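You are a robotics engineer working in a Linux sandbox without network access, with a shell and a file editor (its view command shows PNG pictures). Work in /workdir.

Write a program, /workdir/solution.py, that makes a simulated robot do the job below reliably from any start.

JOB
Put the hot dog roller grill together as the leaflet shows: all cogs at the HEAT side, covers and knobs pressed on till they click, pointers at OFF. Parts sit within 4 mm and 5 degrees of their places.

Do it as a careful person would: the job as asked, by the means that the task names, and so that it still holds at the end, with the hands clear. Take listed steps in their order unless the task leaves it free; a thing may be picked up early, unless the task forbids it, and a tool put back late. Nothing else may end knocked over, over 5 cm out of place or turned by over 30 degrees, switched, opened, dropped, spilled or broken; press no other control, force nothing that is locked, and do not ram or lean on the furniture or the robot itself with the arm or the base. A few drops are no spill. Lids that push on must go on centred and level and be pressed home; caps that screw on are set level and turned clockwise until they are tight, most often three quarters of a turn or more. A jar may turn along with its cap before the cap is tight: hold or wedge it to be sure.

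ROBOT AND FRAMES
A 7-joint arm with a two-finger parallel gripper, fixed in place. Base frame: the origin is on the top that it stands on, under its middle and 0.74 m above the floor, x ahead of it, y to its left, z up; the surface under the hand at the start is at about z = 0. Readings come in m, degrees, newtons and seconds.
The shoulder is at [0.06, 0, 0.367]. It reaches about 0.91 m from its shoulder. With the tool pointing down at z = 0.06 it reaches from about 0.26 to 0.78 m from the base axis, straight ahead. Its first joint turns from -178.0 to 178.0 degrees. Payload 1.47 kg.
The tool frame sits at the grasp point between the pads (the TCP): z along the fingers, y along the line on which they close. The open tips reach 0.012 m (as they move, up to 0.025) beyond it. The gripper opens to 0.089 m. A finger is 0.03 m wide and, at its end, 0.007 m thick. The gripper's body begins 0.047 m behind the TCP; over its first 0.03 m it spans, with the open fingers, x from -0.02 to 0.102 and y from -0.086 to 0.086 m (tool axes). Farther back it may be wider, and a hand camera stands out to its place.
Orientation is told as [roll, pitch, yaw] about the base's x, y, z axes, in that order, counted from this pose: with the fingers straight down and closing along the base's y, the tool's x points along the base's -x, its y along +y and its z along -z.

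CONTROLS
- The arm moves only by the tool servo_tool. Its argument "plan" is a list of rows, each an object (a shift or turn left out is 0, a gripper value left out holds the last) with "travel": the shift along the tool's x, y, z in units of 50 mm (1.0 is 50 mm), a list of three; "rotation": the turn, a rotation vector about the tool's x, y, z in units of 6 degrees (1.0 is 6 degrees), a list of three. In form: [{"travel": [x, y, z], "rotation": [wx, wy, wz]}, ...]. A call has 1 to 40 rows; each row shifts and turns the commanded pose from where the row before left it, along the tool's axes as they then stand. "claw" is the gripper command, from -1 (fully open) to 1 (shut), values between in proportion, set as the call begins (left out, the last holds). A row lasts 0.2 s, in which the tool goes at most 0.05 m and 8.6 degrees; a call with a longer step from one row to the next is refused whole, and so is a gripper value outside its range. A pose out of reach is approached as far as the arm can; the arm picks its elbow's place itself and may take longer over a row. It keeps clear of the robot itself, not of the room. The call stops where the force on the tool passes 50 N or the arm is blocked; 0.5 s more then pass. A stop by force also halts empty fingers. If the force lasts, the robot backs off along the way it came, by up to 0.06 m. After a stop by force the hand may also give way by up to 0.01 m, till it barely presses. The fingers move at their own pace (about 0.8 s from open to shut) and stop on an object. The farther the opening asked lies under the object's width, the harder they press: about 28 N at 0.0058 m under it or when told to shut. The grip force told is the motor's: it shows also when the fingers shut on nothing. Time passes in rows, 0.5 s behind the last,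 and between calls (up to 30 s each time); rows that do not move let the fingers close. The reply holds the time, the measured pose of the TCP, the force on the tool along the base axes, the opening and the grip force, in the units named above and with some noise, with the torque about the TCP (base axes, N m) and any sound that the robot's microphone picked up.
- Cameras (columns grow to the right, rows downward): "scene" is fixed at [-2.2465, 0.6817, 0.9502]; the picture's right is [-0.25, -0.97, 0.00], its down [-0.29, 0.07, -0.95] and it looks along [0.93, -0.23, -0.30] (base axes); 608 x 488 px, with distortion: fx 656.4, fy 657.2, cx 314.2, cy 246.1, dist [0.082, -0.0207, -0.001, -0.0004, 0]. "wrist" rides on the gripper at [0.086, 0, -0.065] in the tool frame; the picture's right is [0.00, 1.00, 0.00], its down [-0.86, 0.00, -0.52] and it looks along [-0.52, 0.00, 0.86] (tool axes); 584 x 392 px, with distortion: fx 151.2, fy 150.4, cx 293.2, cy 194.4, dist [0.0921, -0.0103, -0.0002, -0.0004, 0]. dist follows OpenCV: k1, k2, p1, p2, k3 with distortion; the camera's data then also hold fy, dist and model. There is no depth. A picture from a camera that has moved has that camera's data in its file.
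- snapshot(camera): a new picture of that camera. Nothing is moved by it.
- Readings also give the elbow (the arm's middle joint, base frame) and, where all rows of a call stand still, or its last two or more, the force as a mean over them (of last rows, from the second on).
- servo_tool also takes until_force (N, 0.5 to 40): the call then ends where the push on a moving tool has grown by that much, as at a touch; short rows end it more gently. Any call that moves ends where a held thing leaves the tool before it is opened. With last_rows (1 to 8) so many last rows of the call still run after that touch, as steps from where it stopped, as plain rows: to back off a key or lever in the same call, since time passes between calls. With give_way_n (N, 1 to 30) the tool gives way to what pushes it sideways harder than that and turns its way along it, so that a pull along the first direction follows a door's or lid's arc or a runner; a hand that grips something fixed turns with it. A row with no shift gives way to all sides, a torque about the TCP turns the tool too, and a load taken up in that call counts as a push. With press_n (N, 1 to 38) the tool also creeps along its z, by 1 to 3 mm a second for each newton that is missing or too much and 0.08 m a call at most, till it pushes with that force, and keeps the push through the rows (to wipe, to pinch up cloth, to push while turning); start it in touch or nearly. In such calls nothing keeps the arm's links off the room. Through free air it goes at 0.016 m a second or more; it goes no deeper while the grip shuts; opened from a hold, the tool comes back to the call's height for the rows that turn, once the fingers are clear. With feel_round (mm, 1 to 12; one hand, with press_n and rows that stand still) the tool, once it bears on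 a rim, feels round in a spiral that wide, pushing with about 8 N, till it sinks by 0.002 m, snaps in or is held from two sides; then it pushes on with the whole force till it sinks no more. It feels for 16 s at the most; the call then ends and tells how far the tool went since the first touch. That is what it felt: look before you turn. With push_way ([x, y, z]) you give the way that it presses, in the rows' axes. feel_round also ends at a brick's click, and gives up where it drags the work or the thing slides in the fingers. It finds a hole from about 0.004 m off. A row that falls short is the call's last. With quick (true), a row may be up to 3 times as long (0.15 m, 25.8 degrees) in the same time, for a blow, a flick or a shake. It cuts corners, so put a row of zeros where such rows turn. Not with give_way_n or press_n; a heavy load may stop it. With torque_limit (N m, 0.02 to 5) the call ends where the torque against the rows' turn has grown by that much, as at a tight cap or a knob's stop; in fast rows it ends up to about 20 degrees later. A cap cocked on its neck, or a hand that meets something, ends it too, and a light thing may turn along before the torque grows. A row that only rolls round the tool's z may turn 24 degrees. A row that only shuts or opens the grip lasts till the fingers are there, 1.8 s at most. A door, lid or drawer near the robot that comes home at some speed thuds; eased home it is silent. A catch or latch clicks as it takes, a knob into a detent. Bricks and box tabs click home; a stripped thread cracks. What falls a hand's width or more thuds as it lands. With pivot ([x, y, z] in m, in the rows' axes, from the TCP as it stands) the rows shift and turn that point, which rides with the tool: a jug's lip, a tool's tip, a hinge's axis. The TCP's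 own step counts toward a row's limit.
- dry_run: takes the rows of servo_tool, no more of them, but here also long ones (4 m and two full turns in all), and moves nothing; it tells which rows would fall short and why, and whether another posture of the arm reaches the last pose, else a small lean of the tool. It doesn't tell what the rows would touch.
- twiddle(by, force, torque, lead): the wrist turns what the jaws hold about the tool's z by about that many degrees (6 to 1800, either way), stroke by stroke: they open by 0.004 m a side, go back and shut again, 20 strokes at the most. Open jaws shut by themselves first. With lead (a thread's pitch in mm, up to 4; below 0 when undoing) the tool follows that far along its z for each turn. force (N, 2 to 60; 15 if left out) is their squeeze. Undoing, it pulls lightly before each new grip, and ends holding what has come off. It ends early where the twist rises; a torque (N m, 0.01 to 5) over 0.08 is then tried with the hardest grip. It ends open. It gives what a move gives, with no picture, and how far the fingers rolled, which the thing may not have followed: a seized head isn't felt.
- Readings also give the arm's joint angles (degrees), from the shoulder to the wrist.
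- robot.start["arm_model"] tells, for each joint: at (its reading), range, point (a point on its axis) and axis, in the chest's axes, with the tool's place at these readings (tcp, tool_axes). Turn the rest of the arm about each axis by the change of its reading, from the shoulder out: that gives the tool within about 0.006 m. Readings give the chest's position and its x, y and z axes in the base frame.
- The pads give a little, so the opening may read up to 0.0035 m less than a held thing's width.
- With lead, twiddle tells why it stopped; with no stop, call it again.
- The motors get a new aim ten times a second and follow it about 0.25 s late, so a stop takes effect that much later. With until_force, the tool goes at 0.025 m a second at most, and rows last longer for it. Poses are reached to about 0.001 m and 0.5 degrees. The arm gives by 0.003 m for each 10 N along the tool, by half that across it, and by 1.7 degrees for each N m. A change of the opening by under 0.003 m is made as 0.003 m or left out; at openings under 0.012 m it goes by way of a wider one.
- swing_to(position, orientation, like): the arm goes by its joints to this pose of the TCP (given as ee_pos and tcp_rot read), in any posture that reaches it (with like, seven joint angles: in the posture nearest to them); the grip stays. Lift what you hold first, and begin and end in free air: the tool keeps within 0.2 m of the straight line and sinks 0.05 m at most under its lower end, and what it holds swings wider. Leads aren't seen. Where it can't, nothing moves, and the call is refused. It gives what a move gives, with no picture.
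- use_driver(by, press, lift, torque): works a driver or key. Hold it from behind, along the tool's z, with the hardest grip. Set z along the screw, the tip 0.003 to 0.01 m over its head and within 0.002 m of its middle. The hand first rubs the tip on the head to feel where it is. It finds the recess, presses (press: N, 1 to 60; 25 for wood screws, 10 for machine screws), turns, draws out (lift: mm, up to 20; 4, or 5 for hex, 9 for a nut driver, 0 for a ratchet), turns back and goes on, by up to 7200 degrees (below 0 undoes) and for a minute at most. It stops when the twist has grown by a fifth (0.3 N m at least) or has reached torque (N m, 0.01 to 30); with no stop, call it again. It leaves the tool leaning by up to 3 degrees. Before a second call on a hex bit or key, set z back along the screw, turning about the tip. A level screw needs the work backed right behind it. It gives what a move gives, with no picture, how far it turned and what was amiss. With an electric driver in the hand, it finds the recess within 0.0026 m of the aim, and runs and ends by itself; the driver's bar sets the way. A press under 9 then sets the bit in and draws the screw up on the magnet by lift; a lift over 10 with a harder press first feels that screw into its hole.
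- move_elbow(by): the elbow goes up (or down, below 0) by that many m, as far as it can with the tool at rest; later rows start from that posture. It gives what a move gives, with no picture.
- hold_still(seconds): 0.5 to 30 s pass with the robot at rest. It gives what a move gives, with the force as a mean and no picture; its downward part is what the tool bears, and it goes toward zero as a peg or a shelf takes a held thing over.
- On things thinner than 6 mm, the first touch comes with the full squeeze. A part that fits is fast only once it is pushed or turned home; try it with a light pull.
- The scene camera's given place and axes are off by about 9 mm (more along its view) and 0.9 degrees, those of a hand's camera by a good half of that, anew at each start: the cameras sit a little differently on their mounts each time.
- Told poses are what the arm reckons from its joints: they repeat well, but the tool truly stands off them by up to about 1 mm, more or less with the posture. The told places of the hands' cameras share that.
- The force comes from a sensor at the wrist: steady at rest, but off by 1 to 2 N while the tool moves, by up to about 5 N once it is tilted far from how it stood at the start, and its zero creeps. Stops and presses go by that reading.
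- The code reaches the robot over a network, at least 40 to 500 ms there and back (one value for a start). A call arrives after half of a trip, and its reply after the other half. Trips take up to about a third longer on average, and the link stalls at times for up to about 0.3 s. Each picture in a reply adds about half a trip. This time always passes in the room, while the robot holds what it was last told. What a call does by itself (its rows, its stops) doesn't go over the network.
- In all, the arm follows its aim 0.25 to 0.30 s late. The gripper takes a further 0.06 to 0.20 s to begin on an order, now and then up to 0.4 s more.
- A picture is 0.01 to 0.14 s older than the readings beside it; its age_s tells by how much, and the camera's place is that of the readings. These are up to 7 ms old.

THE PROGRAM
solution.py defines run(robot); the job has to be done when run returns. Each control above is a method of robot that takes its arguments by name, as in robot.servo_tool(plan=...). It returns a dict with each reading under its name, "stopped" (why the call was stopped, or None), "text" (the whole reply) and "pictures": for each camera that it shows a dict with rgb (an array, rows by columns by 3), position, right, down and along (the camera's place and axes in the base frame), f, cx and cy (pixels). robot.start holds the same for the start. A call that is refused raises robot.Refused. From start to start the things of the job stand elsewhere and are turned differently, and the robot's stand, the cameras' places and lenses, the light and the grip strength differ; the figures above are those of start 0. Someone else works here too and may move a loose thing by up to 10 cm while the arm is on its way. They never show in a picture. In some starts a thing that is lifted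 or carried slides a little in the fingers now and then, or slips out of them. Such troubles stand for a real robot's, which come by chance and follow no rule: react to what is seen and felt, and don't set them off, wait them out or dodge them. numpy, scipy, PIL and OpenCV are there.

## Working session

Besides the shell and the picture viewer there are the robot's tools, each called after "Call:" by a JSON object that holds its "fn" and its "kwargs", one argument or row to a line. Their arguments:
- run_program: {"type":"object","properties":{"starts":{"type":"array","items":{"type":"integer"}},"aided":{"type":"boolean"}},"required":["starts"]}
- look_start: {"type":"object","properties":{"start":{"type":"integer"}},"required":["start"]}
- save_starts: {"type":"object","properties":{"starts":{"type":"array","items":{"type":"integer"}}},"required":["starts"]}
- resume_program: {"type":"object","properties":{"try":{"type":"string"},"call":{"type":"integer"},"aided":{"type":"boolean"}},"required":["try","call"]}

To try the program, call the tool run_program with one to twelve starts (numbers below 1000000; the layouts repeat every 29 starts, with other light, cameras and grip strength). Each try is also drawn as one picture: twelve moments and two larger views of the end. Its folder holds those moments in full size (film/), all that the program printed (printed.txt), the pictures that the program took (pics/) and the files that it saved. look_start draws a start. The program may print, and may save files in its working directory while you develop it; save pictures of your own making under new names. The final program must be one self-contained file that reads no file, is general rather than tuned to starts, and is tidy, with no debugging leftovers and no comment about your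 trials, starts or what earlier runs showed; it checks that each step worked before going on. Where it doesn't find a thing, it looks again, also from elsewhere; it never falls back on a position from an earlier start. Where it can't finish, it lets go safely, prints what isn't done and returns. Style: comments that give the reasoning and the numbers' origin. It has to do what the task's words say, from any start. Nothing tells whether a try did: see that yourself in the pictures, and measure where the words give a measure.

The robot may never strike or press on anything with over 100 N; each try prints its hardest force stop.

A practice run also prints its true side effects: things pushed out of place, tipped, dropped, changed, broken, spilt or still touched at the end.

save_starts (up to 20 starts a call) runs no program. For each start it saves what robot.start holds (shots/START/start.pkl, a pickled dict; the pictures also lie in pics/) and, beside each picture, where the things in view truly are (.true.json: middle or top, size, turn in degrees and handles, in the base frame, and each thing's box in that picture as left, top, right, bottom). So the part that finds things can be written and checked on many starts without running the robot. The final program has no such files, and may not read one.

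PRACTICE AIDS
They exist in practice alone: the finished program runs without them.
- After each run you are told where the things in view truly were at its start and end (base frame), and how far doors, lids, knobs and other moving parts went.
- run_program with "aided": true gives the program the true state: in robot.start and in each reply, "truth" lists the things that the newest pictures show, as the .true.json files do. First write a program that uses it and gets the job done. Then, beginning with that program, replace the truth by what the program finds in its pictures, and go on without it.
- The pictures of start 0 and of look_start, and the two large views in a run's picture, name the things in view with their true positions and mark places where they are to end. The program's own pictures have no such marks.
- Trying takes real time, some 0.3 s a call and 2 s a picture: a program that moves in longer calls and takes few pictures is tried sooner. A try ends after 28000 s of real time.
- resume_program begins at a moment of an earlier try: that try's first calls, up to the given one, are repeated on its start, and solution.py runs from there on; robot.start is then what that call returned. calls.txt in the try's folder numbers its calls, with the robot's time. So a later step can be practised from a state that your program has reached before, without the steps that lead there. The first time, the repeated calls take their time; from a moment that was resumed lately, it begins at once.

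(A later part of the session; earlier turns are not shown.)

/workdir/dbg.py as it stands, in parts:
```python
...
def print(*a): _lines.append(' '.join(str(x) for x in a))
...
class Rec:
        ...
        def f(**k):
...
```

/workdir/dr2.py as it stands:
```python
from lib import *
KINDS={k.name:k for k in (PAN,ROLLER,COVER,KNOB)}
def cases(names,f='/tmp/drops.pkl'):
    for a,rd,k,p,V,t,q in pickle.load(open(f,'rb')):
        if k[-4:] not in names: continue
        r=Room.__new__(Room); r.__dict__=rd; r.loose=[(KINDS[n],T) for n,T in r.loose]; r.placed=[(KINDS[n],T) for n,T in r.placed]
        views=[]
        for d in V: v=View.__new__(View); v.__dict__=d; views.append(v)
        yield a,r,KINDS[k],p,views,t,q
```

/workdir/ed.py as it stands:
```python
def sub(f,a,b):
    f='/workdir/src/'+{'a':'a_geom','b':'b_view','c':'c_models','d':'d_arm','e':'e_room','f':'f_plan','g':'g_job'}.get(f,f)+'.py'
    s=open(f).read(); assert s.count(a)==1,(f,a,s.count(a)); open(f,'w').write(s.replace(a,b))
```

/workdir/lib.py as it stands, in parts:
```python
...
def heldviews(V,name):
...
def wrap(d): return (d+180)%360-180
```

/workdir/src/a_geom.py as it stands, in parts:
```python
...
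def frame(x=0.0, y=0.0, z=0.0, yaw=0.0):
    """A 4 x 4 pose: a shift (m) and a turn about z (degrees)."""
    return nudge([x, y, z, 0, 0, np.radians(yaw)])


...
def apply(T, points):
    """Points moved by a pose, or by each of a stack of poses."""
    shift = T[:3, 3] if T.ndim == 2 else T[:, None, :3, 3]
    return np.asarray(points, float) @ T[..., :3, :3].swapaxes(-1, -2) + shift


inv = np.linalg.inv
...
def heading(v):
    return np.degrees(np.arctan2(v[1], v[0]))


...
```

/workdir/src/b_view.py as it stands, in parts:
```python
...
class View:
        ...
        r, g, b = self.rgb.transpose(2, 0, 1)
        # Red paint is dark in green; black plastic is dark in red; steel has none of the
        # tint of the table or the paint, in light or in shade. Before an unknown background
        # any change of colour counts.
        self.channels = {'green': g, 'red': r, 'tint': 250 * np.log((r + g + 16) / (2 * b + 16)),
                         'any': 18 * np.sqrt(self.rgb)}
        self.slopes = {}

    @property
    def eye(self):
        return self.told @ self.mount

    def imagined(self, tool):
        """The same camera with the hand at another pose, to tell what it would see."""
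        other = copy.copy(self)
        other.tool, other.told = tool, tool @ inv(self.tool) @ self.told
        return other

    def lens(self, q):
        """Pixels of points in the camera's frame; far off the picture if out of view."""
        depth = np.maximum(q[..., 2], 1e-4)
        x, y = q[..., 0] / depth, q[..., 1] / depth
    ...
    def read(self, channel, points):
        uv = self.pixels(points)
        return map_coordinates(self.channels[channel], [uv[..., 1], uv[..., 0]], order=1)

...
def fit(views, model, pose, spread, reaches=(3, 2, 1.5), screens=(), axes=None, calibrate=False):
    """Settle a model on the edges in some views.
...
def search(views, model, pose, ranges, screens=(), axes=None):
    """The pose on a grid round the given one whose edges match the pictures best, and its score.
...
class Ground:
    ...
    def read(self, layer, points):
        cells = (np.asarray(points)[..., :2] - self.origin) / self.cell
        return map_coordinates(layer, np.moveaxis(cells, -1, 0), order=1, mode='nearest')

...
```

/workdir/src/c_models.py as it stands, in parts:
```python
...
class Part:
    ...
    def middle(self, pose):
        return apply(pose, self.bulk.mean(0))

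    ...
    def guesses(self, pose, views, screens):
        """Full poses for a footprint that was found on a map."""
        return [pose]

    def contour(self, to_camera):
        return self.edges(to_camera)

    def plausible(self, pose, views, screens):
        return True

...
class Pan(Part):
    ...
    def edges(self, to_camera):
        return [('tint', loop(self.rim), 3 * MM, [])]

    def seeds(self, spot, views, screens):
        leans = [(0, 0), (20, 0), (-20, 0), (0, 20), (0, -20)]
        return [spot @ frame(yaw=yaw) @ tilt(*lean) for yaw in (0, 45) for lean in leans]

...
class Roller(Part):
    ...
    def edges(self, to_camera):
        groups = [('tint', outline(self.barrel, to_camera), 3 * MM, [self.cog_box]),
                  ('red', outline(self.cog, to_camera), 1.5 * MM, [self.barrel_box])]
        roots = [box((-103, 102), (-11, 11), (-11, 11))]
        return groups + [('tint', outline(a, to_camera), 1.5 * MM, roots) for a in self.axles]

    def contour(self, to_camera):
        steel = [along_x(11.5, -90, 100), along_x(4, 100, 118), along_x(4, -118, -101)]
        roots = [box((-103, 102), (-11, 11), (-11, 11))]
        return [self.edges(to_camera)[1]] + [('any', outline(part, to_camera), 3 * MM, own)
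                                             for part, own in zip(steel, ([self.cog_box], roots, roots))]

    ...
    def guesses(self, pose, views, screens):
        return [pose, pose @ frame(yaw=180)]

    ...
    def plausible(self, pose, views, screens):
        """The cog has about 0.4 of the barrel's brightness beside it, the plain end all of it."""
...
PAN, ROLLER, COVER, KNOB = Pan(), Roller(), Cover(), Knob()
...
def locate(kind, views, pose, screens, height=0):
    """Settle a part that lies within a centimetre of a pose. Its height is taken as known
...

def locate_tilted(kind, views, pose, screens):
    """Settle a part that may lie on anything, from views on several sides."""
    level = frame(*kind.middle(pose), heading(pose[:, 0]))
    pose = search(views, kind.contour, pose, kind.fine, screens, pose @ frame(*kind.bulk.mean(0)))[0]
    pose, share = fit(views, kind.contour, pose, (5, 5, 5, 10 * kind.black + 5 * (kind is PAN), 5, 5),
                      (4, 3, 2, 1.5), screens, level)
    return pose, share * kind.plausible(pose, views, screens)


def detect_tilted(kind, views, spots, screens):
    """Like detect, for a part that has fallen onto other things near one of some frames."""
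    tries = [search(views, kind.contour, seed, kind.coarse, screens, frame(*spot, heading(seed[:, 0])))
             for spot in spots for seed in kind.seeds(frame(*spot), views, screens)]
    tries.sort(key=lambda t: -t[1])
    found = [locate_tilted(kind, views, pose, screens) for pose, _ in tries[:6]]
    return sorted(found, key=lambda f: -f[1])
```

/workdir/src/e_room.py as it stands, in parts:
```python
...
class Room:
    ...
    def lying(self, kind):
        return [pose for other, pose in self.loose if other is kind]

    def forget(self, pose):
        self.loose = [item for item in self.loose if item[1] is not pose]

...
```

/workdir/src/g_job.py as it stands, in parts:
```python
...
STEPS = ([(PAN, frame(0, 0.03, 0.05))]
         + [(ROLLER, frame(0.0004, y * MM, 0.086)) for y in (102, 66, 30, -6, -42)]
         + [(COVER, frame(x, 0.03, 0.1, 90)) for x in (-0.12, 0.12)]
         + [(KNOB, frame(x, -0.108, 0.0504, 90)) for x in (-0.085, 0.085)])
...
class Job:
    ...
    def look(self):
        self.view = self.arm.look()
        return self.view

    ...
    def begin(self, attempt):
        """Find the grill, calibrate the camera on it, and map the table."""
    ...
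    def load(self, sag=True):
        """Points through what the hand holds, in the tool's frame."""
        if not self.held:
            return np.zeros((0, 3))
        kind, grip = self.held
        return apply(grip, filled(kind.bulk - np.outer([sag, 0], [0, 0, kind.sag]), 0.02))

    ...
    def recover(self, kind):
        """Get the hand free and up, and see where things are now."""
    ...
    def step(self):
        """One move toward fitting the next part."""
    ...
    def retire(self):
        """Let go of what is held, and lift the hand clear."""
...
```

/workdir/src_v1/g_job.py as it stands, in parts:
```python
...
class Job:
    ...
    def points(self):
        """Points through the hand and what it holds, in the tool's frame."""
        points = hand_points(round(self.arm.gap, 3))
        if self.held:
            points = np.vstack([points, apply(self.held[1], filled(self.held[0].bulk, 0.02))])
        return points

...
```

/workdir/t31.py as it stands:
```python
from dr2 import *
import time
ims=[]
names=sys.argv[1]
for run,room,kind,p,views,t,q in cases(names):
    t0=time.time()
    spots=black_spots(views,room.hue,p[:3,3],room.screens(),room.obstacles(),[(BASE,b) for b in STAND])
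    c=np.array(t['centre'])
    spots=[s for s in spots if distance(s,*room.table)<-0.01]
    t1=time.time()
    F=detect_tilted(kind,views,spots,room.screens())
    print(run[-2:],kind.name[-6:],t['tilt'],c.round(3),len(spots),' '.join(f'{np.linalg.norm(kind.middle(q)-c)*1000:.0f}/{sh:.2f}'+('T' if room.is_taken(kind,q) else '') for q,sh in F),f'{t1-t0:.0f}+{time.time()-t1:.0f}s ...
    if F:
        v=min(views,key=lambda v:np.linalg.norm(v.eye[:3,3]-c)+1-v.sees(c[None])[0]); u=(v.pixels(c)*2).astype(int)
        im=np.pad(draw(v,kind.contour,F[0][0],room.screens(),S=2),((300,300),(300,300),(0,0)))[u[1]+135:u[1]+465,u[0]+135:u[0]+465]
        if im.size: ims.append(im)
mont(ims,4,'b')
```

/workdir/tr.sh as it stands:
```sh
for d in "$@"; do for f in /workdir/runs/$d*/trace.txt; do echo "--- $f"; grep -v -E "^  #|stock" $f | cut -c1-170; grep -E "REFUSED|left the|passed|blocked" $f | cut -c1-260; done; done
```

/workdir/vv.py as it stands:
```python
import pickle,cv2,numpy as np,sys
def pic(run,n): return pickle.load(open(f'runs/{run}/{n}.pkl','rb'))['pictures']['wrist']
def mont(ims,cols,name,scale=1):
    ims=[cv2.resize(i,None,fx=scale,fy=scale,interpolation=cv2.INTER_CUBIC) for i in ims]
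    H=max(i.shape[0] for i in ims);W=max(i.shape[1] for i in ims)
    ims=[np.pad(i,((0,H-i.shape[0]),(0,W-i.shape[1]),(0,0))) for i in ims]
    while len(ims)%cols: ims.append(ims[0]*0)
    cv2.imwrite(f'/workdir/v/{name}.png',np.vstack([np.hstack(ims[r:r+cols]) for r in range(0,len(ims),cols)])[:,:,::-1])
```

```bash
cd /workdir && python3 - <<'E'
from dr2 import *
for run,room,kind,p,views,t,q in cases('over knob'):
    c=np.array(t['centre'])
    print(run,kind.name,'from',(apply(inv(room.grill),p[:3,3])*1000).round(),'to',(apply(inv(room.grill),c)*1000).round(),t['tilt'],round(wrap(t['yaw']-heading(room.grill[:,0]))),t['foot_top_z'])
E
grep -h "DROP\|Trouble" runs/028*/trace.txt; tail -5 runs/028_start62/calls.txt
```

```text
028_start62 bearing cover from [148.  64. 158.] to [216.  66.  16.] 141 -142 [0.0, 0.031]
028_start62 control knob from [ 110. -103.  136.] to [ 109. -102.   60.] 0 2 [0.05, 0.07]
028_start62 bearing cover from [-114.   31.  158.] to [-96.  26. 122.] 17 170 [0.103, 0.141]
028_start64 bearing cover from [124.  31. 158.] to [159.  30.   8.] 0 176 [0.0, 0.016]
028_start64 control knob from [  86. -108.  103.] to [  84. -108.   62.] 0 0 [0.052, 0.072]
028_start64 bearing cover from [-116.   29.  158.] to [-119.   28.  131.] 9 -176 [0.107, 0.154]
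028_start64 control knob from [  1. -90. 135.] to [  4. -90.  60.] 0 7 [0.05, 0.07]
028_start65 bearing cover from [158.  28. 158.] to [239.   7.   8.] 180 -12 [0.0, 0.016]
028_start65 control knob from [141. -91. 135.] to [ 176. -140.   10.] 0 114 [0.0, 0.02]
028_start65 bearing cover from [-40.  25. 158.] to [ -6. -33.  78.] 175 -54 [0.063, 0.092]
028_start65 control knob from [ -82. -109.  104.] to [ -65. -171.   10.] 180 152 [0.0, 0.02]
028_start66 bearing cover from [-73.  49. 158.] to [-42.  58. 107.] 9 -144 [0.096, 0.119]
028_start70 bearing cover from [134.  44. 159.] to [213.  48.  20.] 6 -175 [0.0, 0.039]
028_start70 control knob from [136. -90. 135.] to [ 255. -229.   15.] 95 65 [-0.008, 0.038]
028_start70 bearing cover from [-38.  39. 158.] to [-18.  19.  94.] 21 178 [0.062, 0.126]
028_start70 control knob from [ -48. -113.  135.] to [ -48. -112.   60.] 0 10 [0.05, 0.07]
DROP roller 0.06 [-46 71 143]
DROP roller 0.19 [-172 -2 144]
DROP bearing cover 0.04 [148 64 158]
DROP control knob 0.03 [110 -103 136]
DROP bearing cover 0.01 [-114 31 158]
Trouble the way is blocked
DROP roller 0.08 [-82 92 144]
DROP roller 0.3 [-287 67 144]
DROP bearing cover 0.01 [124 31 158]
DROP control knob 0.0 [86 -108 103]
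DROP bearing cover 0.0 [-116 29 158]
DROP control knob 0.09 [1 -90 135]
DROP roller 0.11 [-99 67 144]
DROP roller 0.2 [-197 17 144]
DROP bearing cover 0.04 [158 28 158]
DROP control knob 0.06 [141 -91 135]
DROP bearing cover 0.08 [-40 25 158]
DROP control knob 0.0 [-82 -109 104]
DROP roller 0.08 [-80 32 144]
DROP roller 0.26 [-259 -18 144]
Trouble it is not where it was seen
Trouble it is not where it was seen
DROP bearing cover 0.05 [-73 49 158]
Trouble the arm fell short
DROP roller 0.08 [-75 46 144]
DROP roller 0.26 [-256 -23 144]
DROP bearing cover 0.02 [134 44 159]
DROP control knob 0.05 [136 -90 135]
DROP bearing cover 0.08 [-38 39 158]
DROP control knob 0.04 [-48 -113 135]
245 446.9 s servo_tool
246 448.2 s servo_tool
247 450.2 s servo_tool
248 450.4 s snapshot
249 454.8 s servo_tool
```

```bash
cd /workdir && python3 - <<'E'
import pickle
for n in pickle.load(open('runs/028_start65/notes.pkl','rb')): print(n['kind'],n['calls'],[k for k,g in n['placed']])
E
cat ex.sh; grep -n "DROP" -B3 runs/028_start65/trace.txt | cut -c1-150 | sed -n 9,12p; sed -n 1,3p runs/028_start65/calls.txt
cat > e8.py <<'E'

def run(robot):
    job=Job(robot); arm=job.arm
    job.begin(0); room=job.room
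    T=[t for t in robot.truth if t['name']==COVER.name]
    print(T, [(k.name,p[:3,3].round(3)) for k,p in room.loose])
    target=apply(room.grill,[0.239,0.007,0])
    keep=min(room.lying(COVER),key=lambda P:np.linalg.norm(P[:3,3]-target))
    for P in room.lying(COVER):
        if P is not keep: room.forget(P)
    STEPS[:]=[STEPS[7]]
    job.step()
    print(room.placed, arm.clicked)
    job.retire(); arm.look()
    print([t for t in robot.truth if t['name']==COVER.name])
E
sh ex.sh e8.py
```

```text
roller (73, 86) ['drip pan']
roller (106, 118) ['drip pan']
bearing cover (141, 153) ['drip pan']
control knob (176, 188) ['drip pan']
bearing cover (210, 223) ['drip pan']
control knob (247, 261) ['drip pan']
cd /workdir; cat src/[a-y]_*.py $1 dbg.py > solution.py; python3 -m py_compile solution.py
163:DROP roller 0.2 [-197 17 144]
--
208-    stock control knob [ 0.259 -0.677  0.   ] 98 1.0
209-    stock control knob [ 0.27  -0.611  0.   ] 94 1.0
1 1.7 s servo_tool
2 3.9 s swing_to
3 6.2 s swing_to
```

Call:
{"fn": "resume_program", "kwargs": {
  "try": "028_start65",
  "call": 152,
  "aided": true
}}

```text
start 65: the program ran to its end; ended at 417 s after 65 calls; force stops 0; side effects: none; picture: runs/029_start65/film.png
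truly, at the start (base frame, m): roller grill middle [0.295, -0.256, 0.055], turned -90.0 degrees; drip pan middle [0.129, -0.566, 0.009], turned -93.0 degrees; roller middle [0.212, 0.147, 0.024], turned 29.0 degrees; roller middle [0.236, 0.105, 0.024], turned -151.0 degrees; roller middle [0.258, 0.065, 0.024], turned 29.0 degrees; roller middle [0.281, 0.024, 0.024], turned 29.0 degrees; roller middle [0.305, -0.018, 0.024], turned -151.0 degrees; bearing cover middle [0.33, -0.571, 0.008], turned 3.0 degrees; control knob middle [0.27, -0.61, 0.01], turned 3.0 degrees; bearing cover middle [0.554, -0.615, 0.008], turned -40.0 degrees; control knob middle [0.259, -0.677, 0.01], turned 9.0 degrees; grill leaflet middle [0.588, -0.236, 0.133], turned -91.0 degrees
truly, at the end (base frame, m): roller grill middle [0.295, -0.256, 0.055], turned -90.0 degrees; drip pan middle [0.324, -0.256, 0.059], turned -90.0 degrees; roller middle [0.212, 0.148, 0.023], turned 29.0 degrees; roller middle [0.235, 0.107, 0.023], turned -151.0 degrees; roller middle [0.32, -0.056, 0.079], turned -110.0 degrees; roller middle [0.28, 0.025, 0.023], turned 29.0 degrees; roller middle [0.348, -0.214, 0.091], turned -102.0 degrees; bearing cover middle [0.324, -0.376, 0.108], turned -90.0 degrees; control knob middle [0.27, -0.61, 0.01], turned 3.0 degrees; bearing cover middle [0.554, -0.615, 0.008], turned -40.0 degrees; control knob middle [0.259, -0.677, 0.01], turned 9.0 degrees; grill leaflet middle [0.588, -0.236, 0.133], turned -91.0 degrees
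```

```bash
cd /workdir && sh tr.sh 029_start65; grep -E "snap|heard" runs/029_start65/trace.txt | grep -v "snap$" | cut -c1-250
```

```text
--- /workdir/runs/029_start65/trace.txt
first 0.9556451612903226
grill [ 0.2943 -0.256 ] -90.2 0.88 [ 2.1 -1.2 -3.2] [-0.12 -0.55 -0.17]
[{'name': 'bearing cover', 'centre': [0.301, -0.495, 0.008], 'size': [0.03, 0.208, 0.016], 'yaw': -102.0, 'tilt': 180, 'foot_top_z': [0.0, 0.016]}, {'name': 'bearing cove
  refind [-1.  -0.2  0. ] -0.2 1.0 0.93 TRUE[0.7 -0.1 0.0] yaw0.1 tilt180
  plan fit [0.56 -62.87 0.03 -50.80 0.00 0.00] [0.47 -53.55 0.13 -53.31 0.00 0.00]
  refind [1.1 0.2 0. ] 0.1 1.0 0.93 TRUE[-0.4 -0.4 0.0] yaw-0.0 tilt180
  grip [ 0.2 -0.   0.2] [-0.   0.5  0.2] 0.93 TRUE[0.3 0.0 -0.2] yaw-0.0 tilt180
  route [(0.56, -63, 86), (0.53, -60, 86), (0.53, -60, 154), (0.47, -54, 154)]
  grip [0.4 0.3 0.9] [-0.   0.7 -0. ] 0.92 TRUE[0.8 -0.1 -1.6] yaw0.3 tilt179
  local grill [-0.2 -1.   0.3] -0.08 0.69 122
  touch at [ 0.2 -0.1 -1.2] 0.9
  local grill [1.2 0.7 1.2] -0.15 0.69 272
  RESULT bearing cover False [0. 0. 0.] 0.0 TRUE[-0.8 1.1 0.0] yaw0.2 tilt180
  felt -0.6 False
[] False
[{'name': 'bearing cover', 'centre': [0.324, -0.376, 0.108], 'size': [0.03, 0.208, 0.016], 'yaw': -90.0, 'tilt': 180, 'foot_top_z': [0.1, 0.116]}, {'name': 'bearing cover
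cpu 17.349661625
```

```bash
cd /workdir && sed -i 's/target=apply(room.grill,\[0.239,0.007,0\])/target=np.array([0.554,-0.615,0])/' e8.py && sh ex.sh e8.py; grep -E "press" runs/029_start65/trace.txt | cut -c1-200
```

```text
  #46 servo plan=10 press=14 push_=[0.005235963831419579, -0.0034906035662378133, 0.9999801999887294] give_=3 t380 [336.7 -376.2 129.6] [0.3 -0.2 179.8] F[-0.6 0.9 12.6] M[0.08 0.05 0.03] g30.0 q[-56 
  #47 servo plan=10 press=20 push_=[0.0034906514152237326, -0.005235931932136122, 0.9999801999887294] give_=3 t383 [336.7 -376.2 129.6] [0.3 -0.2 179.8] F[-0.5 1.0 19.0] M[0.19 -0.02 0.01] g30.0 q[-56
  #48 servo plan=10 press=26 push_=[0.0034906514152237326, -0.005235931932136122, 0.9999801999887294] give_=3 t386 [336.7 -376.1 129.5] [0.5 -0.2 179.8] F[-0.1 0.9 25.4] M[0.21 0.18 -0.05] g30.0 q[-56
  #58 servo plan=10 press=18 push_=[-0.0, -0.0, 0.9999999999999998] give_=3 t405 [324.9 -377.3 140.0] [0.6 0.1 179.8] F[-0.7 1.9 17.6] M[0.11 0.15 -0.02] g0.0 q[-56 16 2 131 -1 32 -54]  
  #59 servo plan=10 press=26 push_=[-0.0017453283658983086, -0.010471768166810549, 0.9999436463623115] give_=3 t408 [324.9 -377.3 140.0] [0.6 0.1 179.8] F[-0.7 1.3 25.2] M[0.05 0.10 -0.01] g0.0 q[-56 
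  #60 servo plan=10 press=34 push_=[-0.0017453283658983086, -0.010471768166810549, 0.9999436463623115] give_=3 t411 [324.9 -377.2 140.0] [0.8 0.1 179.8] F[-0.5 0.6 32.9] M[0.05 0.14 -0.01] g0.0 q[-56 
```

Call:
{"fn": "resume_program", "kwargs": {
  "try": "028_start65",
  "call": 152,
  "aided": true
}}

```text
start 65: the program ran to its end; ended at 375 s after 42 calls; force stops 0; side effects: none; picture: runs/030_start65/film.png
truly, at the start (base frame, m): roller grill middle [0.295, -0.256, 0.055], turned -90.0 degrees; drip pan middle [0.129, -0.566, 0.009], turned -93.0 degrees; roller middle [0.212, 0.147, 0.024], turned 29.0 degrees; roller middle [0.236, 0.105, 0.024], turned -151.0 degrees; roller middle [0.258, 0.065, 0.024], turned 29.0 degrees; roller middle [0.281, 0.024, 0.024], turned 29.0 degrees; roller middle [0.305, -0.018, 0.024], turned -151.0 degrees; bearing cover middle [0.33, -0.571, 0.008], turned 3.0 degrees; control knob middle [0.27, -0.61, 0.01], turned 3.0 degrees; bearing cover middle [0.554, -0.615, 0.008], turned -40.0 degrees; control knob middle [0.259, -0.677, 0.01], turned 9.0 degrees; grill leaflet middle [0.588, -0.236, 0.133], turned -91.0 degrees
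truly, at the end (base frame, m): roller grill middle [0.295, -0.256, 0.055], turned -90.0 degrees; drip pan middle [0.324, -0.256, 0.059], turned -90.0 degrees; roller middle [0.212, 0.148, 0.024], turned 29.0 degrees; roller middle [0.235, 0.107, 0.024], turned -151.0 degrees; roller middle [0.32, -0.056, 0.079], turned -109.0 degrees; roller middle [0.28, 0.025, 0.023], turned 29.0 degrees; roller middle [0.348, -0.214, 0.091], turned -102.0 degrees; bearing cover middle [0.301, -0.495, 0.008], turned -102.0 degrees; control knob middle [0.27, -0.61, 0.01], turned 3.0 degrees; bearing cover middle [0.503, -0.551, 0.008], turned -52.0 degrees; control knob middle [0.259, -0.677, 0.01], turned 9.0 degrees; grill leaflet middle [0.588, -0.236, 0.133], turned -91.0 degrees
```

```bash
cd /workdir && sh tr.sh 030_start65; grep -E "press" runs/030_start65/trace.txt | cut -c1-250
```

```text
--- /workdir/runs/030_start65/trace.txt
first 0.9558232931726908
grill [ 0.2944 -0.256 ] -90.2 0.88 [ 2.3 -1.  -3.4] [-0.08 -0.58 -0.17]
[{'name': 'bearing cover', 'centre': [0.301, -0.495, 0.008], 'size': [0.03, 0.208, 0.016], 'yaw': -102.0, 'tilt': 180, 'foot_top_z': [0.0, 0.016]}, {'name': 'bearing cove
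  refind [-0.3  0.9  0. ] -0.1 1.0 0.85 TRUE[0.3 -0.7 0.0] yaw0.4 tilt0
  plan drag [0.79 -51.26 0.04 0.00 25.00 -0.00] [0.70 -51.26 0.04 0.00 25.00 -0.00]
  refind [-0.1  0.2  0. ] -0.0 1.0 0.82 TRUE[0.3 -0.8 0.0] yaw0.4 tilt0
[] False
[{'name': 'bearing cover', 'centre': [0.301, -0.495, 0.008], 'size': [0.03, 0.208, 0.016], 'yaw': -102.0, 'tilt': 180, 'foot_top_z': [0.0, 0.016]}, {'name': 'bearing cove
cpu 16.961350725
  #37 servo plan=17 press=4 push_=[-0.42261826174069933, 6.786733336025445e-17, 0.90630778703665] give_=10 t367 [500.4 -549.1 44.2] [-0.1 25.1 128.6] F[1.2 -1.4 3.5] M[0.02 0.07 -0.02] g0.0 q[-51 58 -0 88 1 8 -0]  
```

```bash
cd /workdir && sed -i 's/^    job.step()/    job.step(); job.step()/' e8.py && sh ex.sh e8.py
```

```text
(no output)
```

Call:
{"fn": "resume_program", "kwargs": {
  "try": "028_start65",
  "call": 152,
  "aided": true
}}

```text
start 65: the program crashed; ended at 394 s after 53 calls; force stops 0; side effects: none; picture: runs/031_start65/film.png
truly, at the start (base frame, m): roller grill middle [0.295, -0.256, 0.055], turned -90.0 degrees; drip pan middle [0.129, -0.566, 0.009], turned -93.0 degrees; roller middle [0.212, 0.147, 0.024], turned 29.0 degrees; roller middle [0.236, 0.105, 0.024], turned -151.0 degrees; roller middle [0.258, 0.065, 0.024], turned 29.0 degrees; roller middle [0.281, 0.024, 0.024], turned 29.0 degrees; roller middle [0.305, -0.018, 0.024], turned -151.0 degrees; bearing cover middle [0.33, -0.571, 0.008], turned 3.0 degrees; control knob middle [0.27, -0.61, 0.01], turned 3.0 degrees; bearing cover middle [0.554, -0.615, 0.008], turned -40.0 degrees; control knob middle [0.259, -0.677, 0.01], turned 9.0 degrees; grill leaflet middle [0.588, -0.236, 0.133], turned -91.0 degrees
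truly, at the end (base frame, m): roller grill middle [0.295, -0.256, 0.055], turned -90.0 degrees; drip pan middle [0.324, -0.256, 0.059], turned -90.0 degrees; roller middle [0.212, 0.148, 0.024], turned 29.0 degrees; roller middle [0.235, 0.107, 0.024], turned -151.0 degrees; roller middle [0.32, -0.056, 0.079], turned -109.0 degrees; roller middle [0.28, 0.025, 0.023], turned 29.0 degrees; roller middle [0.348, -0.214, 0.091], turned -102.0 degrees; bearing cover middle [0.3, -0.493, 0.008], turned -101.0 degrees; control knob middle [0.27, -0.61, 0.01], turned 3.0 degrees; bearing cover middle [0.47, -0.519, 0.008], turned -68.0 degrees; control knob middle [0.259, -0.677, 0.01], turned 9.0 degrees; grill leaflet middle [0.588, -0.236, 0.133], turned -91.0 degrees
Traceback (most recent call last):
  File "solution.py", line 1883, in run
    try: _run(r)
         ~~~~^^^
  File "solution.py", line 1849, in run
    job.step(); job.step()
                ~~~~~~~~^^
  File "solution.py", line 1791, in step
    self.put_in(goal, move.end, ways)
    ~~~~~~~~~~~^^^^^^^^^^^^^^^^^^^^^^
  File "solution.py", line 1735, in put_in
    high = self.lower_in(end)
  File "solution.py", line 1680, in lower_in
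    self.travel(raised(place(room.grill), kind.hover + 0.003))
    ~~~~~~~~~~~^^^^^^^^^^^^^^^^^^^^^^^^^^^^^^^^^^^^^^^^^^^^^^^
  File "solution.py", line 1589, in travel
    arm.servo(pose, 0.02 if self.held else 0.03)
    ~~~~~~~~~^^^^^^^^^^^^^^^^^^^^^^^^^^^^^^^^^^^
  File "solution.py", line 977, in servo
    self.run_rows(target, step, options)
    ~~~~~~~~~~~~~^^^^^^^^^^^^^^^^^^^^^^^
  File "solution.py", line 993, in run_rows
    self.note(self.robot.servo_tool(plan=rows + [STILL] * 2, **options), target)
    ~~~~~~~~~^^^^^^^^^^^^^^^^^^^^^^^^^^^^^^^^^^^^^^^^^^^^^^^^^^^^^^^^^^^^^^^^^^^
  File "solution.py", line 963, in note
    raise Trouble('it slipped out of the fingers')
<run_path>.Trouble: it slipped out of the fingers
```

```bash
cd /workdir && sh tr.sh 031_start65; grep -E "press" runs/031_start65/trace.txt | cut -c1-350
```

```text
--- /workdir/runs/031_start65/trace.txt
first 0.9552845528455285
grill [ 0.2942 -0.2559] -90.2 0.88 [ 2.3 -1.3 -3.2] [-0.14 -0.58 -0.19]
[{'name': 'bearing cover', 'centre': [0.301, -0.495, 0.008], 'size': [0.03, 0.208, 0.016], 'yaw': -102.0, 'tilt': 180, 'foot_top_z': [0.0, 0.016]}, {'name': 'bearing cove
  refind [-0.7  0.4  0. ] -0.1 1.0 0.84 TRUE[0.2 -0.4 0.0] yaw0.4 tilt0
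  plan drag [0.79 -51.25 0.04 0.00 25.00 0.00] [0.70 -51.25 0.04 0.00 25.00 0.00]
  refind [0.1 0.3 0. ] -0.0 1.0 0.81 TRUE[0.2 -0.7 0.0] yaw0.4 tilt0
  refind [-3.2 -9.3  0. ] -10.9 1.0 0.97 TRUE[0.6 1.0 0.0] yaw0.3 tilt0
  plan fit [0.71 -50.23 0.03 -88.93 0.00 0.00] [0.47 -53.55 0.13 -53.31 0.00 0.00]
  refind [-0.   0.3  0. ] -0.0 1.0 0.88 TRUE[0.7 0.8 0.0] yaw0.3 tilt0
  grip [-0.1  0.3  1.6] [-0.   0.  -0.2] 0.77 TRUE[0.7 0.1 -2.0] yaw0.3 tilt0
  route [(0.71, -50, 69), (0.67, -51, 69), (0.67, -51, 156), (0.55, -54, 156), (0.47, -54, 156)]
cpu 18.101142626
  #53 servo plan=7 t394 [479.8 -519.4 144.6] [0.0 0.0 -151.1] F[0.3 -0.3 0.0] M[0.04 0.04 0.01] g0.0 q[-51 51 -0 71 0 58 -80] stopped in row 5: the held thing left the tool 
  #37 servo plan=17 press=4 push_=[-0.4226182617406995, 3.1018802792591625e-17, 0.90630778703665] give_=10 t367 [500.0 -549.2 44.1] [-0.1 25.1 128.8] F[1.3 -1.1 3.1] M[0.03 0.05 -0.03] g0.0 q[-51 58 0 88 1 8 -1]  
```

```bash
cd /workdir && python3 - <<'E'
s=open('e8.py').read()
s=s.replace("    job.step(); job.step()\n","""    for _ in range(4):
        try:
            job.step()
            if room.placed: break
        except Trouble as e:
            print('Trouble',e); job.recover(COVER)
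            room.loose=[(k,P) for k,P in room.loose if np.linalg.norm(P[:2,3]-[0.3,-0.495])>0.03]
""")
open('e8.py','w').write(s)
E
sh ex.sh e8.py
```

```text
(no output)
```

Call:
{"fn": "resume_program", "kwargs": {
  "try": "028_start65",
  "call": 152,
  "aided": true
}}

```text
start 65: the program ran to its end; ended at 439 s after 77 calls; force stops 0; side effects: none; picture: runs/032_start65/film.png
truly, at the start (base frame, m): roller grill middle [0.295, -0.256, 0.055], turned -90.0 degrees; drip pan middle [0.129, -0.566, 0.009], turned -93.0 degrees; roller middle [0.212, 0.147, 0.024], turned 29.0 degrees; roller middle [0.236, 0.105, 0.024], turned -151.0 degrees; roller middle [0.258, 0.065, 0.024], turned 29.0 degrees; roller middle [0.281, 0.024, 0.024], turned 29.0 degrees; roller middle [0.305, -0.018, 0.024], turned -151.0 degrees; bearing cover middle [0.33, -0.571, 0.008], turned 3.0 degrees; control knob middle [0.27, -0.61, 0.01], turned 3.0 degrees; bearing cover middle [0.554, -0.615, 0.008], turned -40.0 degrees; control knob middle [0.259, -0.677, 0.01], turned 9.0 degrees; grill leaflet middle [0.588, -0.236, 0.133], turned -91.0 degrees
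truly, at the end (base frame, m): roller grill middle [0.295, -0.256, 0.055], turned -90.0 degrees; drip pan middle [0.324, -0.256, 0.059], turned -90.0 degrees; roller middle [0.212, 0.148, 0.023], turned 29.0 degrees; roller middle [0.235, 0.107, 0.024], turned -151.0 degrees; roller middle [0.32, -0.056, 0.079], turned -110.0 degrees; roller middle [0.28, 0.025, 0.023], turned 29.0 degrees; roller middle [0.348, -0.214, 0.091], turned -102.0 degrees; bearing cover middle [0.301, -0.495, 0.008], turned -102.0 degrees; control knob middle [0.27, -0.61, 0.01], turned 3.0 degrees; bearing cover middle [0.324, -0.376, 0.108], turned 90.0 degrees; control knob middle [0.259, -0.677, 0.01], turned 9.0 degrees; grill leaflet middle [0.588, -0.236, 0.133], turned -91.0 degrees
```

```bash
cd /workdir && sh tr.sh 032_start65; grep -E "press" runs/032_start65/trace.txt | cut -c1-350
```

```text
--- /workdir/runs/032_start65/trace.txt
first 0.9512195121951219
grill [ 0.2943 -0.2559] -90.2 0.88 [ 2.2 -1.2 -3.3] [-0.11 -0.57 -0.18]
[{'name': 'bearing cover', 'centre': [0.301, -0.495, 0.008], 'size': [0.03, 0.208, 0.016], 'yaw': -102.0, 'tilt': 180, 'foot_top_z': [0.0, 0.016]}, {'name': 'bearing cove
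  refind [-0.4  0.8  0. ] -0.1 1.0 0.83 TRUE[0.3 -0.7 0.0] yaw0.4 tilt0
  plan drag [0.79 -51.26 0.04 0.00 25.00 0.00] [0.70 -51.26 0.04 0.00 25.00 0.00]
  refind [0.1 0.1 0. ] -0.0 1.0 0.8 TRUE[0.2 -0.8 0.0] yaw0.4 tilt0
  refind [-2.7 -6.7  0. ] -12.3 1.0 0.97 TRUE[1.1 0.3 -0.0] yaw-0.3 tilt0
  plan fit [0.71 -52.51 0.03 90.18 0.00 0.00] [0.47 -53.55 0.13 -53.31 0.00 0.00]
  refind [0.6 0.6 0. ] -0.1 1.0 0.91 TRUE[0.6 -0.3 -0.0] yaw-0.2 tilt0
  grip [-0.1  0.1  0.7] [-0.   0.4 -0.1] 0.89 TRUE[0.2 0.0 -1.0] yaw-0.3 tilt0
  route [(0.7, -52, 68), (0.7, -52, 68), (0.7, -52, 155), (0.55, -54, 155), (0.47, -54, 155)]
  grip [ 0.1 -0.1  1.3] [-0.   1.3  0.1] 0.89 TRUE[0.3 -0.2 -0.5] yaw0.5 tilt0
  local grill [-0.5 -1.   0.4] -0.06 0.68 122
  touch at [0.5 0.5 0.6] 0.3
  local grill [2.  0.9 2. ] -0.21 0.65 275
  RESULT bearing cover True [0. 0. 0.] 0.0 TRUE[0.2 0.1 -0.0] yaw0.2 tilt0
[(<<run_path>.Cover object at 0x7f2e099d9160>, array([[ 2.22044605e-16, -1.00000000e+00,  0.00000000e+00,
         1.20000000e-01],
       [ 1.00000000e+00,  2.22044605e-16,  0.00000000e+00,
         3.00000000e-02],
       [ 0.00000000e+00,  0.00000000e+00,  1.00000000e+00,
         1.00000000e-01],
       [ 0.00000000e+00,  0.00000000e+00,  0.00000000e+00,
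         1.00000000e+00]]))] True
[{'name': 'bearing cover', 'centre': [0.301, -0.495, 0.008], 'size': [0.03, 0.208, 0.016], 'yaw': -102.0, 'tilt': 180, 'foot_top_z': [0.0, 0.016]}, {'name': 'bearing cove
cpu 17.655860205
  #37 servo plan=17 press=4 push_=[-0.4226182617406994, 6.231561777577138e-17, 0.90630778703665] give_=10 t368 [500.1 -549.2 44.1] [0.0 25.1 129.0] F[1.0 -0.6 3.7] M[0.06 0.05 -0.01] g0.0 q[-51 58 0 88 1 8 -1]  
  #67 servo plan=10 press=14 push_=[0.026176948307873153, -0.0017447302854578636, 0.9996558024107686] give_=3 t423 [338.3 -376.4 132.1] [0.1 -1.6 179.6] F[-1.7 2.4 13.5] M[0.13 0.14 0.01] g30.0 q[-51 19 -2 128 -1 34 -52]  
  #68 servo plan=10 press=20 push_=[0.02792163872356888, -0.0017446478886188025, 0.9996085925474707] give_=3 t426 [338.3 -376.2 131.9] [0.3 -1.4 179.6] F[-1.4 2.4 19.9] M[0.11 0.17 -0.01] g30.0 q[-51 19 -2 128 -1 33 -51]  
  #69 servo plan=10 press=26 push_=[0.024432178152653153, -0.005234400842710546, 0.9996877861205143] give_=3 t428 [337.9 -376.0 131.0] [0.2 -1.1 179.6] F[-1.2 2.5 26.5] M[0.06 0.22 0.01] g30.0 q[-52 19 -2 129 -1 33 -52]  {'heard': 'snap'}
```

```bash
cd /workdir && python3 - <<'E'
from lib import *
ims=[]
for run in ('029','032'):
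    G,V=load(run)
    hv=heldviews(V,COVER.name)
    ks=sorted(V); i=hv[0][0] if run=='029' else hv[0][0]
    j=ks.index(i)
    for k in ks[j-2:j+1]:
        ims.append((255*(V[k].rgb/255)**0.55).astype(np.uint8)[:,120:470])
mont(ims,3,'b',1.4)
E
```

```text
(no output)
```

View /workdir/v/b.png

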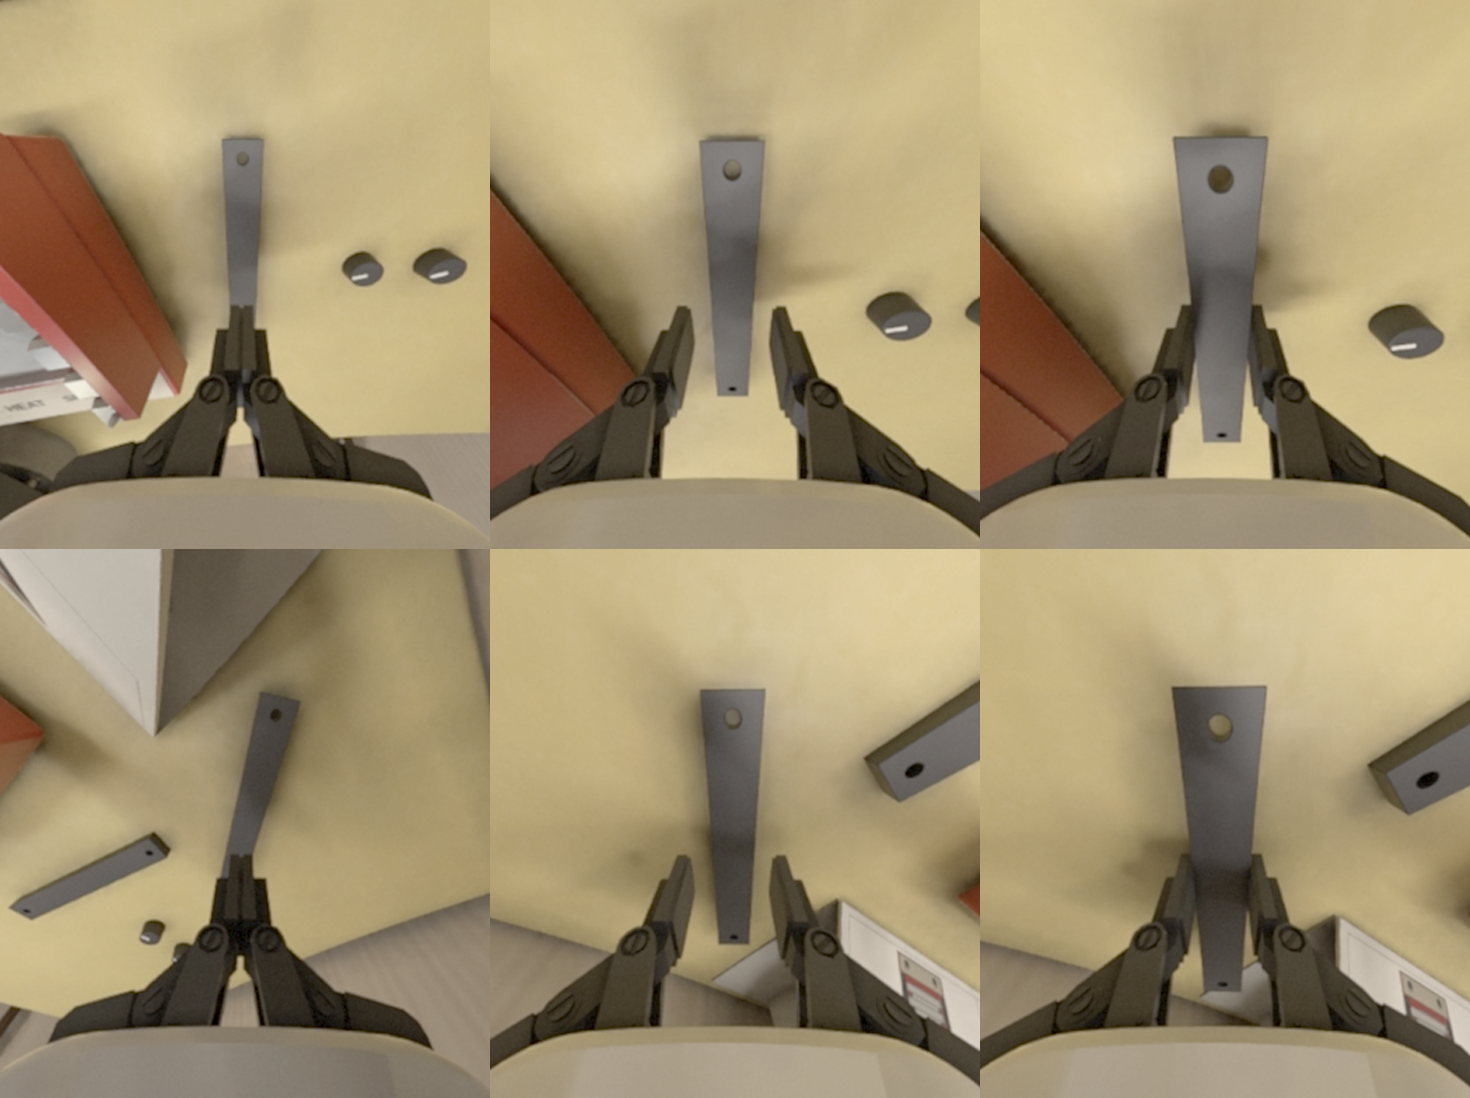

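```bash
cd /workdir && python3 - <<'E'
from ed import sub
s=open('src/c_models.py').read()
i=s.index('def locate_tilted')
s=s[:i]+'''def detect_tilted(kind, views, spots, screens):
    """Like detect, for a part that has fallen onto other things at one of some points."""
    found = []
    for model in kind.models:
        tries = [search(views, model, seed, kind.coarse, (), frame(*spot, heading(seed[:, 0])))
                 for spot in spots for seed in kind.seeds(frame(*spot), views, screens)]
        for pose, _ in sorted(tries, key=lambda t: -t[1])[:8]:
            pose = search(views, model, pose, kind.fine, screens, pose @ frame(*kind.bulk.mean(0)))[0]
            level = frame(*kind.middle(pose), heading(pose[:, 0]))
            pose, share = fit(views, model, pose, (5, 5, 5, 10 * kind.black + 5 * (kind is PAN), 5, 5),
                              (4, 3, 2, 1.5), screens, level)
            if kind.plausible(pose, views, screens):
                found.append((pose, share))
    return sorted(found, key=lambda f: -f[1])
'''
open('src/c_models.py','w').write(s)
sub('c','''    def contour(self, to_camera):
        return self.edges(to_camera)
''','''    @property
    def models(self):
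        """Its edges as seen before the table, and those for other backgrounds if they differ."""
        return [self.edges]
''')
sub('c','''    def seeds(self, spot, views, screens):
        return [spot @ frame(z=-0.006''','''    @property
    def models(self):
        return [self.edges, self.contour]

    def seeds(self, spot, views, screens):
        return [spot @ frame(z=-0.006''')
s=open('t31.py').read().replace("for q,sh in F),","for q,sh in F[:6]),").replace('kind.contour','kind.models[int(c[2]>0.06)-2+len(kind.models) if kind is ROLLER else 0]')
s=s.replace("for run,room,kind,p,views,t,q in cases(names):","for run,room,kind,p,views,t,q in list(cases(names))[eval(sys.argv[2]) if len(sys.argv)>2 else slice(None)]:").replace("mont(ims,4,'b')","mont(ims,4,sys.argv[3] if len(sys.argv)>3 else 'b')")
open('t31.py','w').write(s)
E
(python3 t31.py ller "slice(1,None,2)" b &  python3 t31.py knob "slice(None)" c; wait)
```

```text
62 l knob 0 [0.172 0.013 0.06 ] 8 2/0.61T 1/0.54T 2/0.52T 20/0.36 23/0.35 77/0.30 5+2s 75
64 l knob 0 [ 0.188 -0.073  0.062] 8 1/0.97T 4/0.85T 2/0.62T 3/0.62T 3/0.60T 2/0.58T 5+2s 1
64 l knob 0 [0.197 0.009 0.06 ] 8 0/0.99T 3/0.83T 1/0.74T 1/0.67T 1/0.66T 1/0.65T 6+2s 0
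65 l knob 0 [ 0.154 -0.431  0.01 ] 8 1/0.97 5/0.93 1/0.75 2/0.66 1/0.64 2/0.62 4+2s 2
65 l knob 180 [ 0.124 -0.19   0.01 ] 8 1/0.98 3/0.70 4/0.64 3/0.63 4/0.58 3/0.56 6+2s 179
70 l knob 95 [ 0.045 -0.131  0.015] 8 190/0.47T 190/0.45T 192/0.44T 191/0.44T 191/0.42T 191/0.41T 3+2s 88
70 l knob 0 [0.17  0.169 0.06 ] 8 1/0.96T 3/0.76T 1/0.67T 1/0.67T 1/0.64T 1/0.61T 5+2s 1
62 roller 142 [0.327 0.332 0.057] 8 193/0.85T 193/0.84T 3/0.63 8/0.57 5/0.53 43/0.42 4+64s 17
64 roller 148 [0.352 0.362 0.036] 8 4/0.64 4/0.64 4/0.64 3/0.64 152/0.59T 152/0.58T 2+61s 10
65 roller 51 [ 0.32  -0.056  0.079] 8 160/0.84T 224/0.48T 251/0.48T 245/0.47T 236/0.45T 2+64s 15
66 roller 35 [0.267 0.099 0.032] 8 236/0.84T 2/0.73 2/0.73 2/0.73 2/0.73 13/0.58 2+66s 19
70 roller 17 [0.258 0.407 0.039] 8 248/0.89T 3/0.63 3/0.63 4/0.56 12/0.48T 10/0.48 2+58s 17
```

View /workdir/v/c.png

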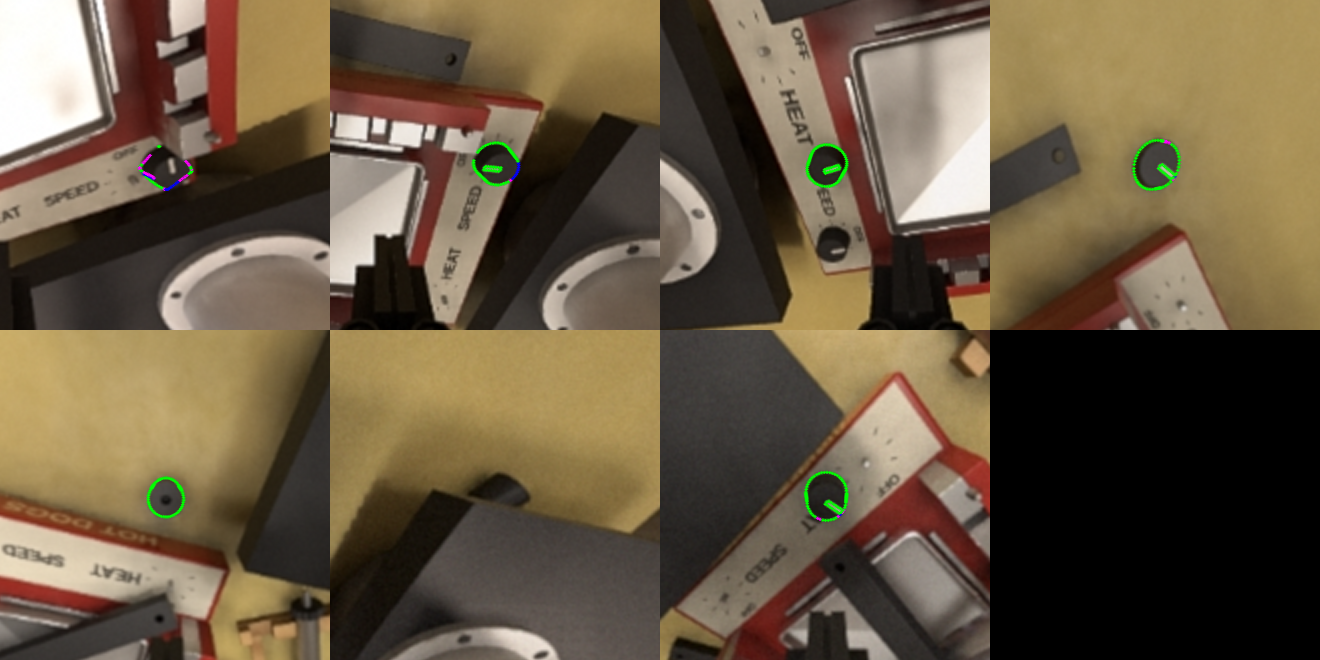

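```bash
cd /workdir && python3 - <<'E'
from ed import sub
sub('c','''    for model in kind.models:
        tries = [search(views, model, seed, kind.coarse, (), frame(*spot, heading(seed[:, 0])))
                 for spot in spots for seed in kind.seeds(frame(*spot), views, screens)]
        for pose, _ in sorted(tries, key=lambda t: -t[1])[:8]:''','''    for model, spot in itertools.product(kind.models, spots):
        tries = [search(views, model, seed, kind.coarse, screens, frame(*spot, heading(seed[:, 0])))
                 for seed in kind.seeds(frame(*spot), views, screens)]
        for pose, _ in sorted(tries, key=lambda t: -t[1])[:3]:''')
sub('c','''        return self.guesses(pose, views, screens)

    def pointing''','''        return [locate(self, views, pose, screens, 5)[0]]

    def pointing''')
sub('b','len(spots) < 8','len(spots) < 6')
E
(python3 t31.py ller "slice(1,None,2)" b &  python3 t31.py "knob over" "slice(None)" c; wait) | sort -k2,3
```

```text
64  cover 0 [ 0.334 -0.132  0.008] 6 120/0.97T 1/0.83 127/0.79T 172/0.68T 82/0.65T 11/0.63 6+21s 1
62  cover 141 [ 0.33  -0.109  0.016] 6 109/0.89T 109/0.89T 3/0.84 3/0.84 3/0.84 3/0.84 4+24s 1
62  cover 17 [0.319 0.206 0.122] 6 1/0.87 1/0.87 1/0.87 1/0.87 124/0.36 117/0.34 5+25s 19
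65  cover 175 [ 0.261 -0.25   0.078] 6 1/0.76 1/0.76 1/0.76 7/0.48T 341/0.47T 284/0.47 6+22s 8
65  cover 180 [ 0.301 -0.495  0.008] 6 1/0.98 1/0.98 1/0.98 1/0.98 1/0.97 1/0.97 3+22s 2
70  cover 21 [0.3   0.135 0.094] 6 167/0.63T 81/0.31 72/0.30 91/0.29T 67/0.27T 113/0.27T 3+19s 11
70  cover 6 [ 0.323 -0.096  0.02 ] 6 1/0.86 64/0.67T 111/0.55T 107/0.54T 84/0.43T 78/0.43T 2+28s 7
64  cover 9 [0.301 0.144 0.131] 6 1/0.83 335/0.59T 26/0.52 263/0.44T 287/0.43T 267/0.40T 3+20s 9
66  cover 9 [ 0.362 -0.137  0.107] 6 1/0.77T 1/0.77T 1/0.77T 1/0.77T 10/0.57T 294/0.37 8+23s 8
62 l knob 0 [0.172 0.013 0.06 ] 6 1/0.84T 198/0.32 51/0.23 198/0.21 86/0.18 192/0.16 4+4s 6
64 l knob 0 [ 0.188 -0.073  0.062] 6 1/0.97T 244/0.57T 126/0.27 86/0.18T 111/0.13T 2+4s 1
64 l knob 0 [0.197 0.009 0.06 ] 6 0/0.98T 69/0.27T 79/0.25T 52/0.23T 113/0.15T 66/0.07T 4+3s 0
65 l knob 0 [ 0.154 -0.431  0.01 ] 6 244/0.58T 407/0.49T 234/0.45T 238/0.35 198/0.34 206/0.27 3+4s 158
65 l knob 180 [ 0.124 -0.19   0.01 ] 6 1/0.98 105/0.49 280/0.34 242/0.29T 251/0.24T 156/0.19 6+5s 179
70 l knob 0 [0.17  0.169 0.06 ] 6 1/0.96T 49/0.49 132/0.36T 206/0.23T 92/0.18T 247/0.17 5+4s 1
70 l knob 95 [ 0.045 -0.131  0.015] 6 145/0.77T 343/0.53 190/0.35T 111/0.33 276/0.22 6+5s 96
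62 roller 142 [0.327 0.332 0.057] 6 193/0.85T 193/0.84T 3/0.63 8/0.57 5/0.53 40/0.38 4+52s 17
64 roller 148 [0.352 0.362 0.036] 6 4/0.64 4/0.64 3/0.64 152/0.59T 152/0.58T 281/0.56 4+51s 10
70 roller 17 [0.258 0.407 0.039] 6 248/0.89T 248/0.89T 248/0.88T 3/0.63 3/0.63 4/0.56 6+55s 17
66 roller 35 [0.267 0.099 0.032] 6 236/0.84T 236/0.84T 2/0.73 2/0.73 2/0.73 298/0.58T 4+60s 19
65 roller 51 [ 0.32  -0.056  0.079] 6 160/0.84T 160/0.84T 3/0.59 3/0.59 202/0.53T 160/0.49T 2+66s 15
```

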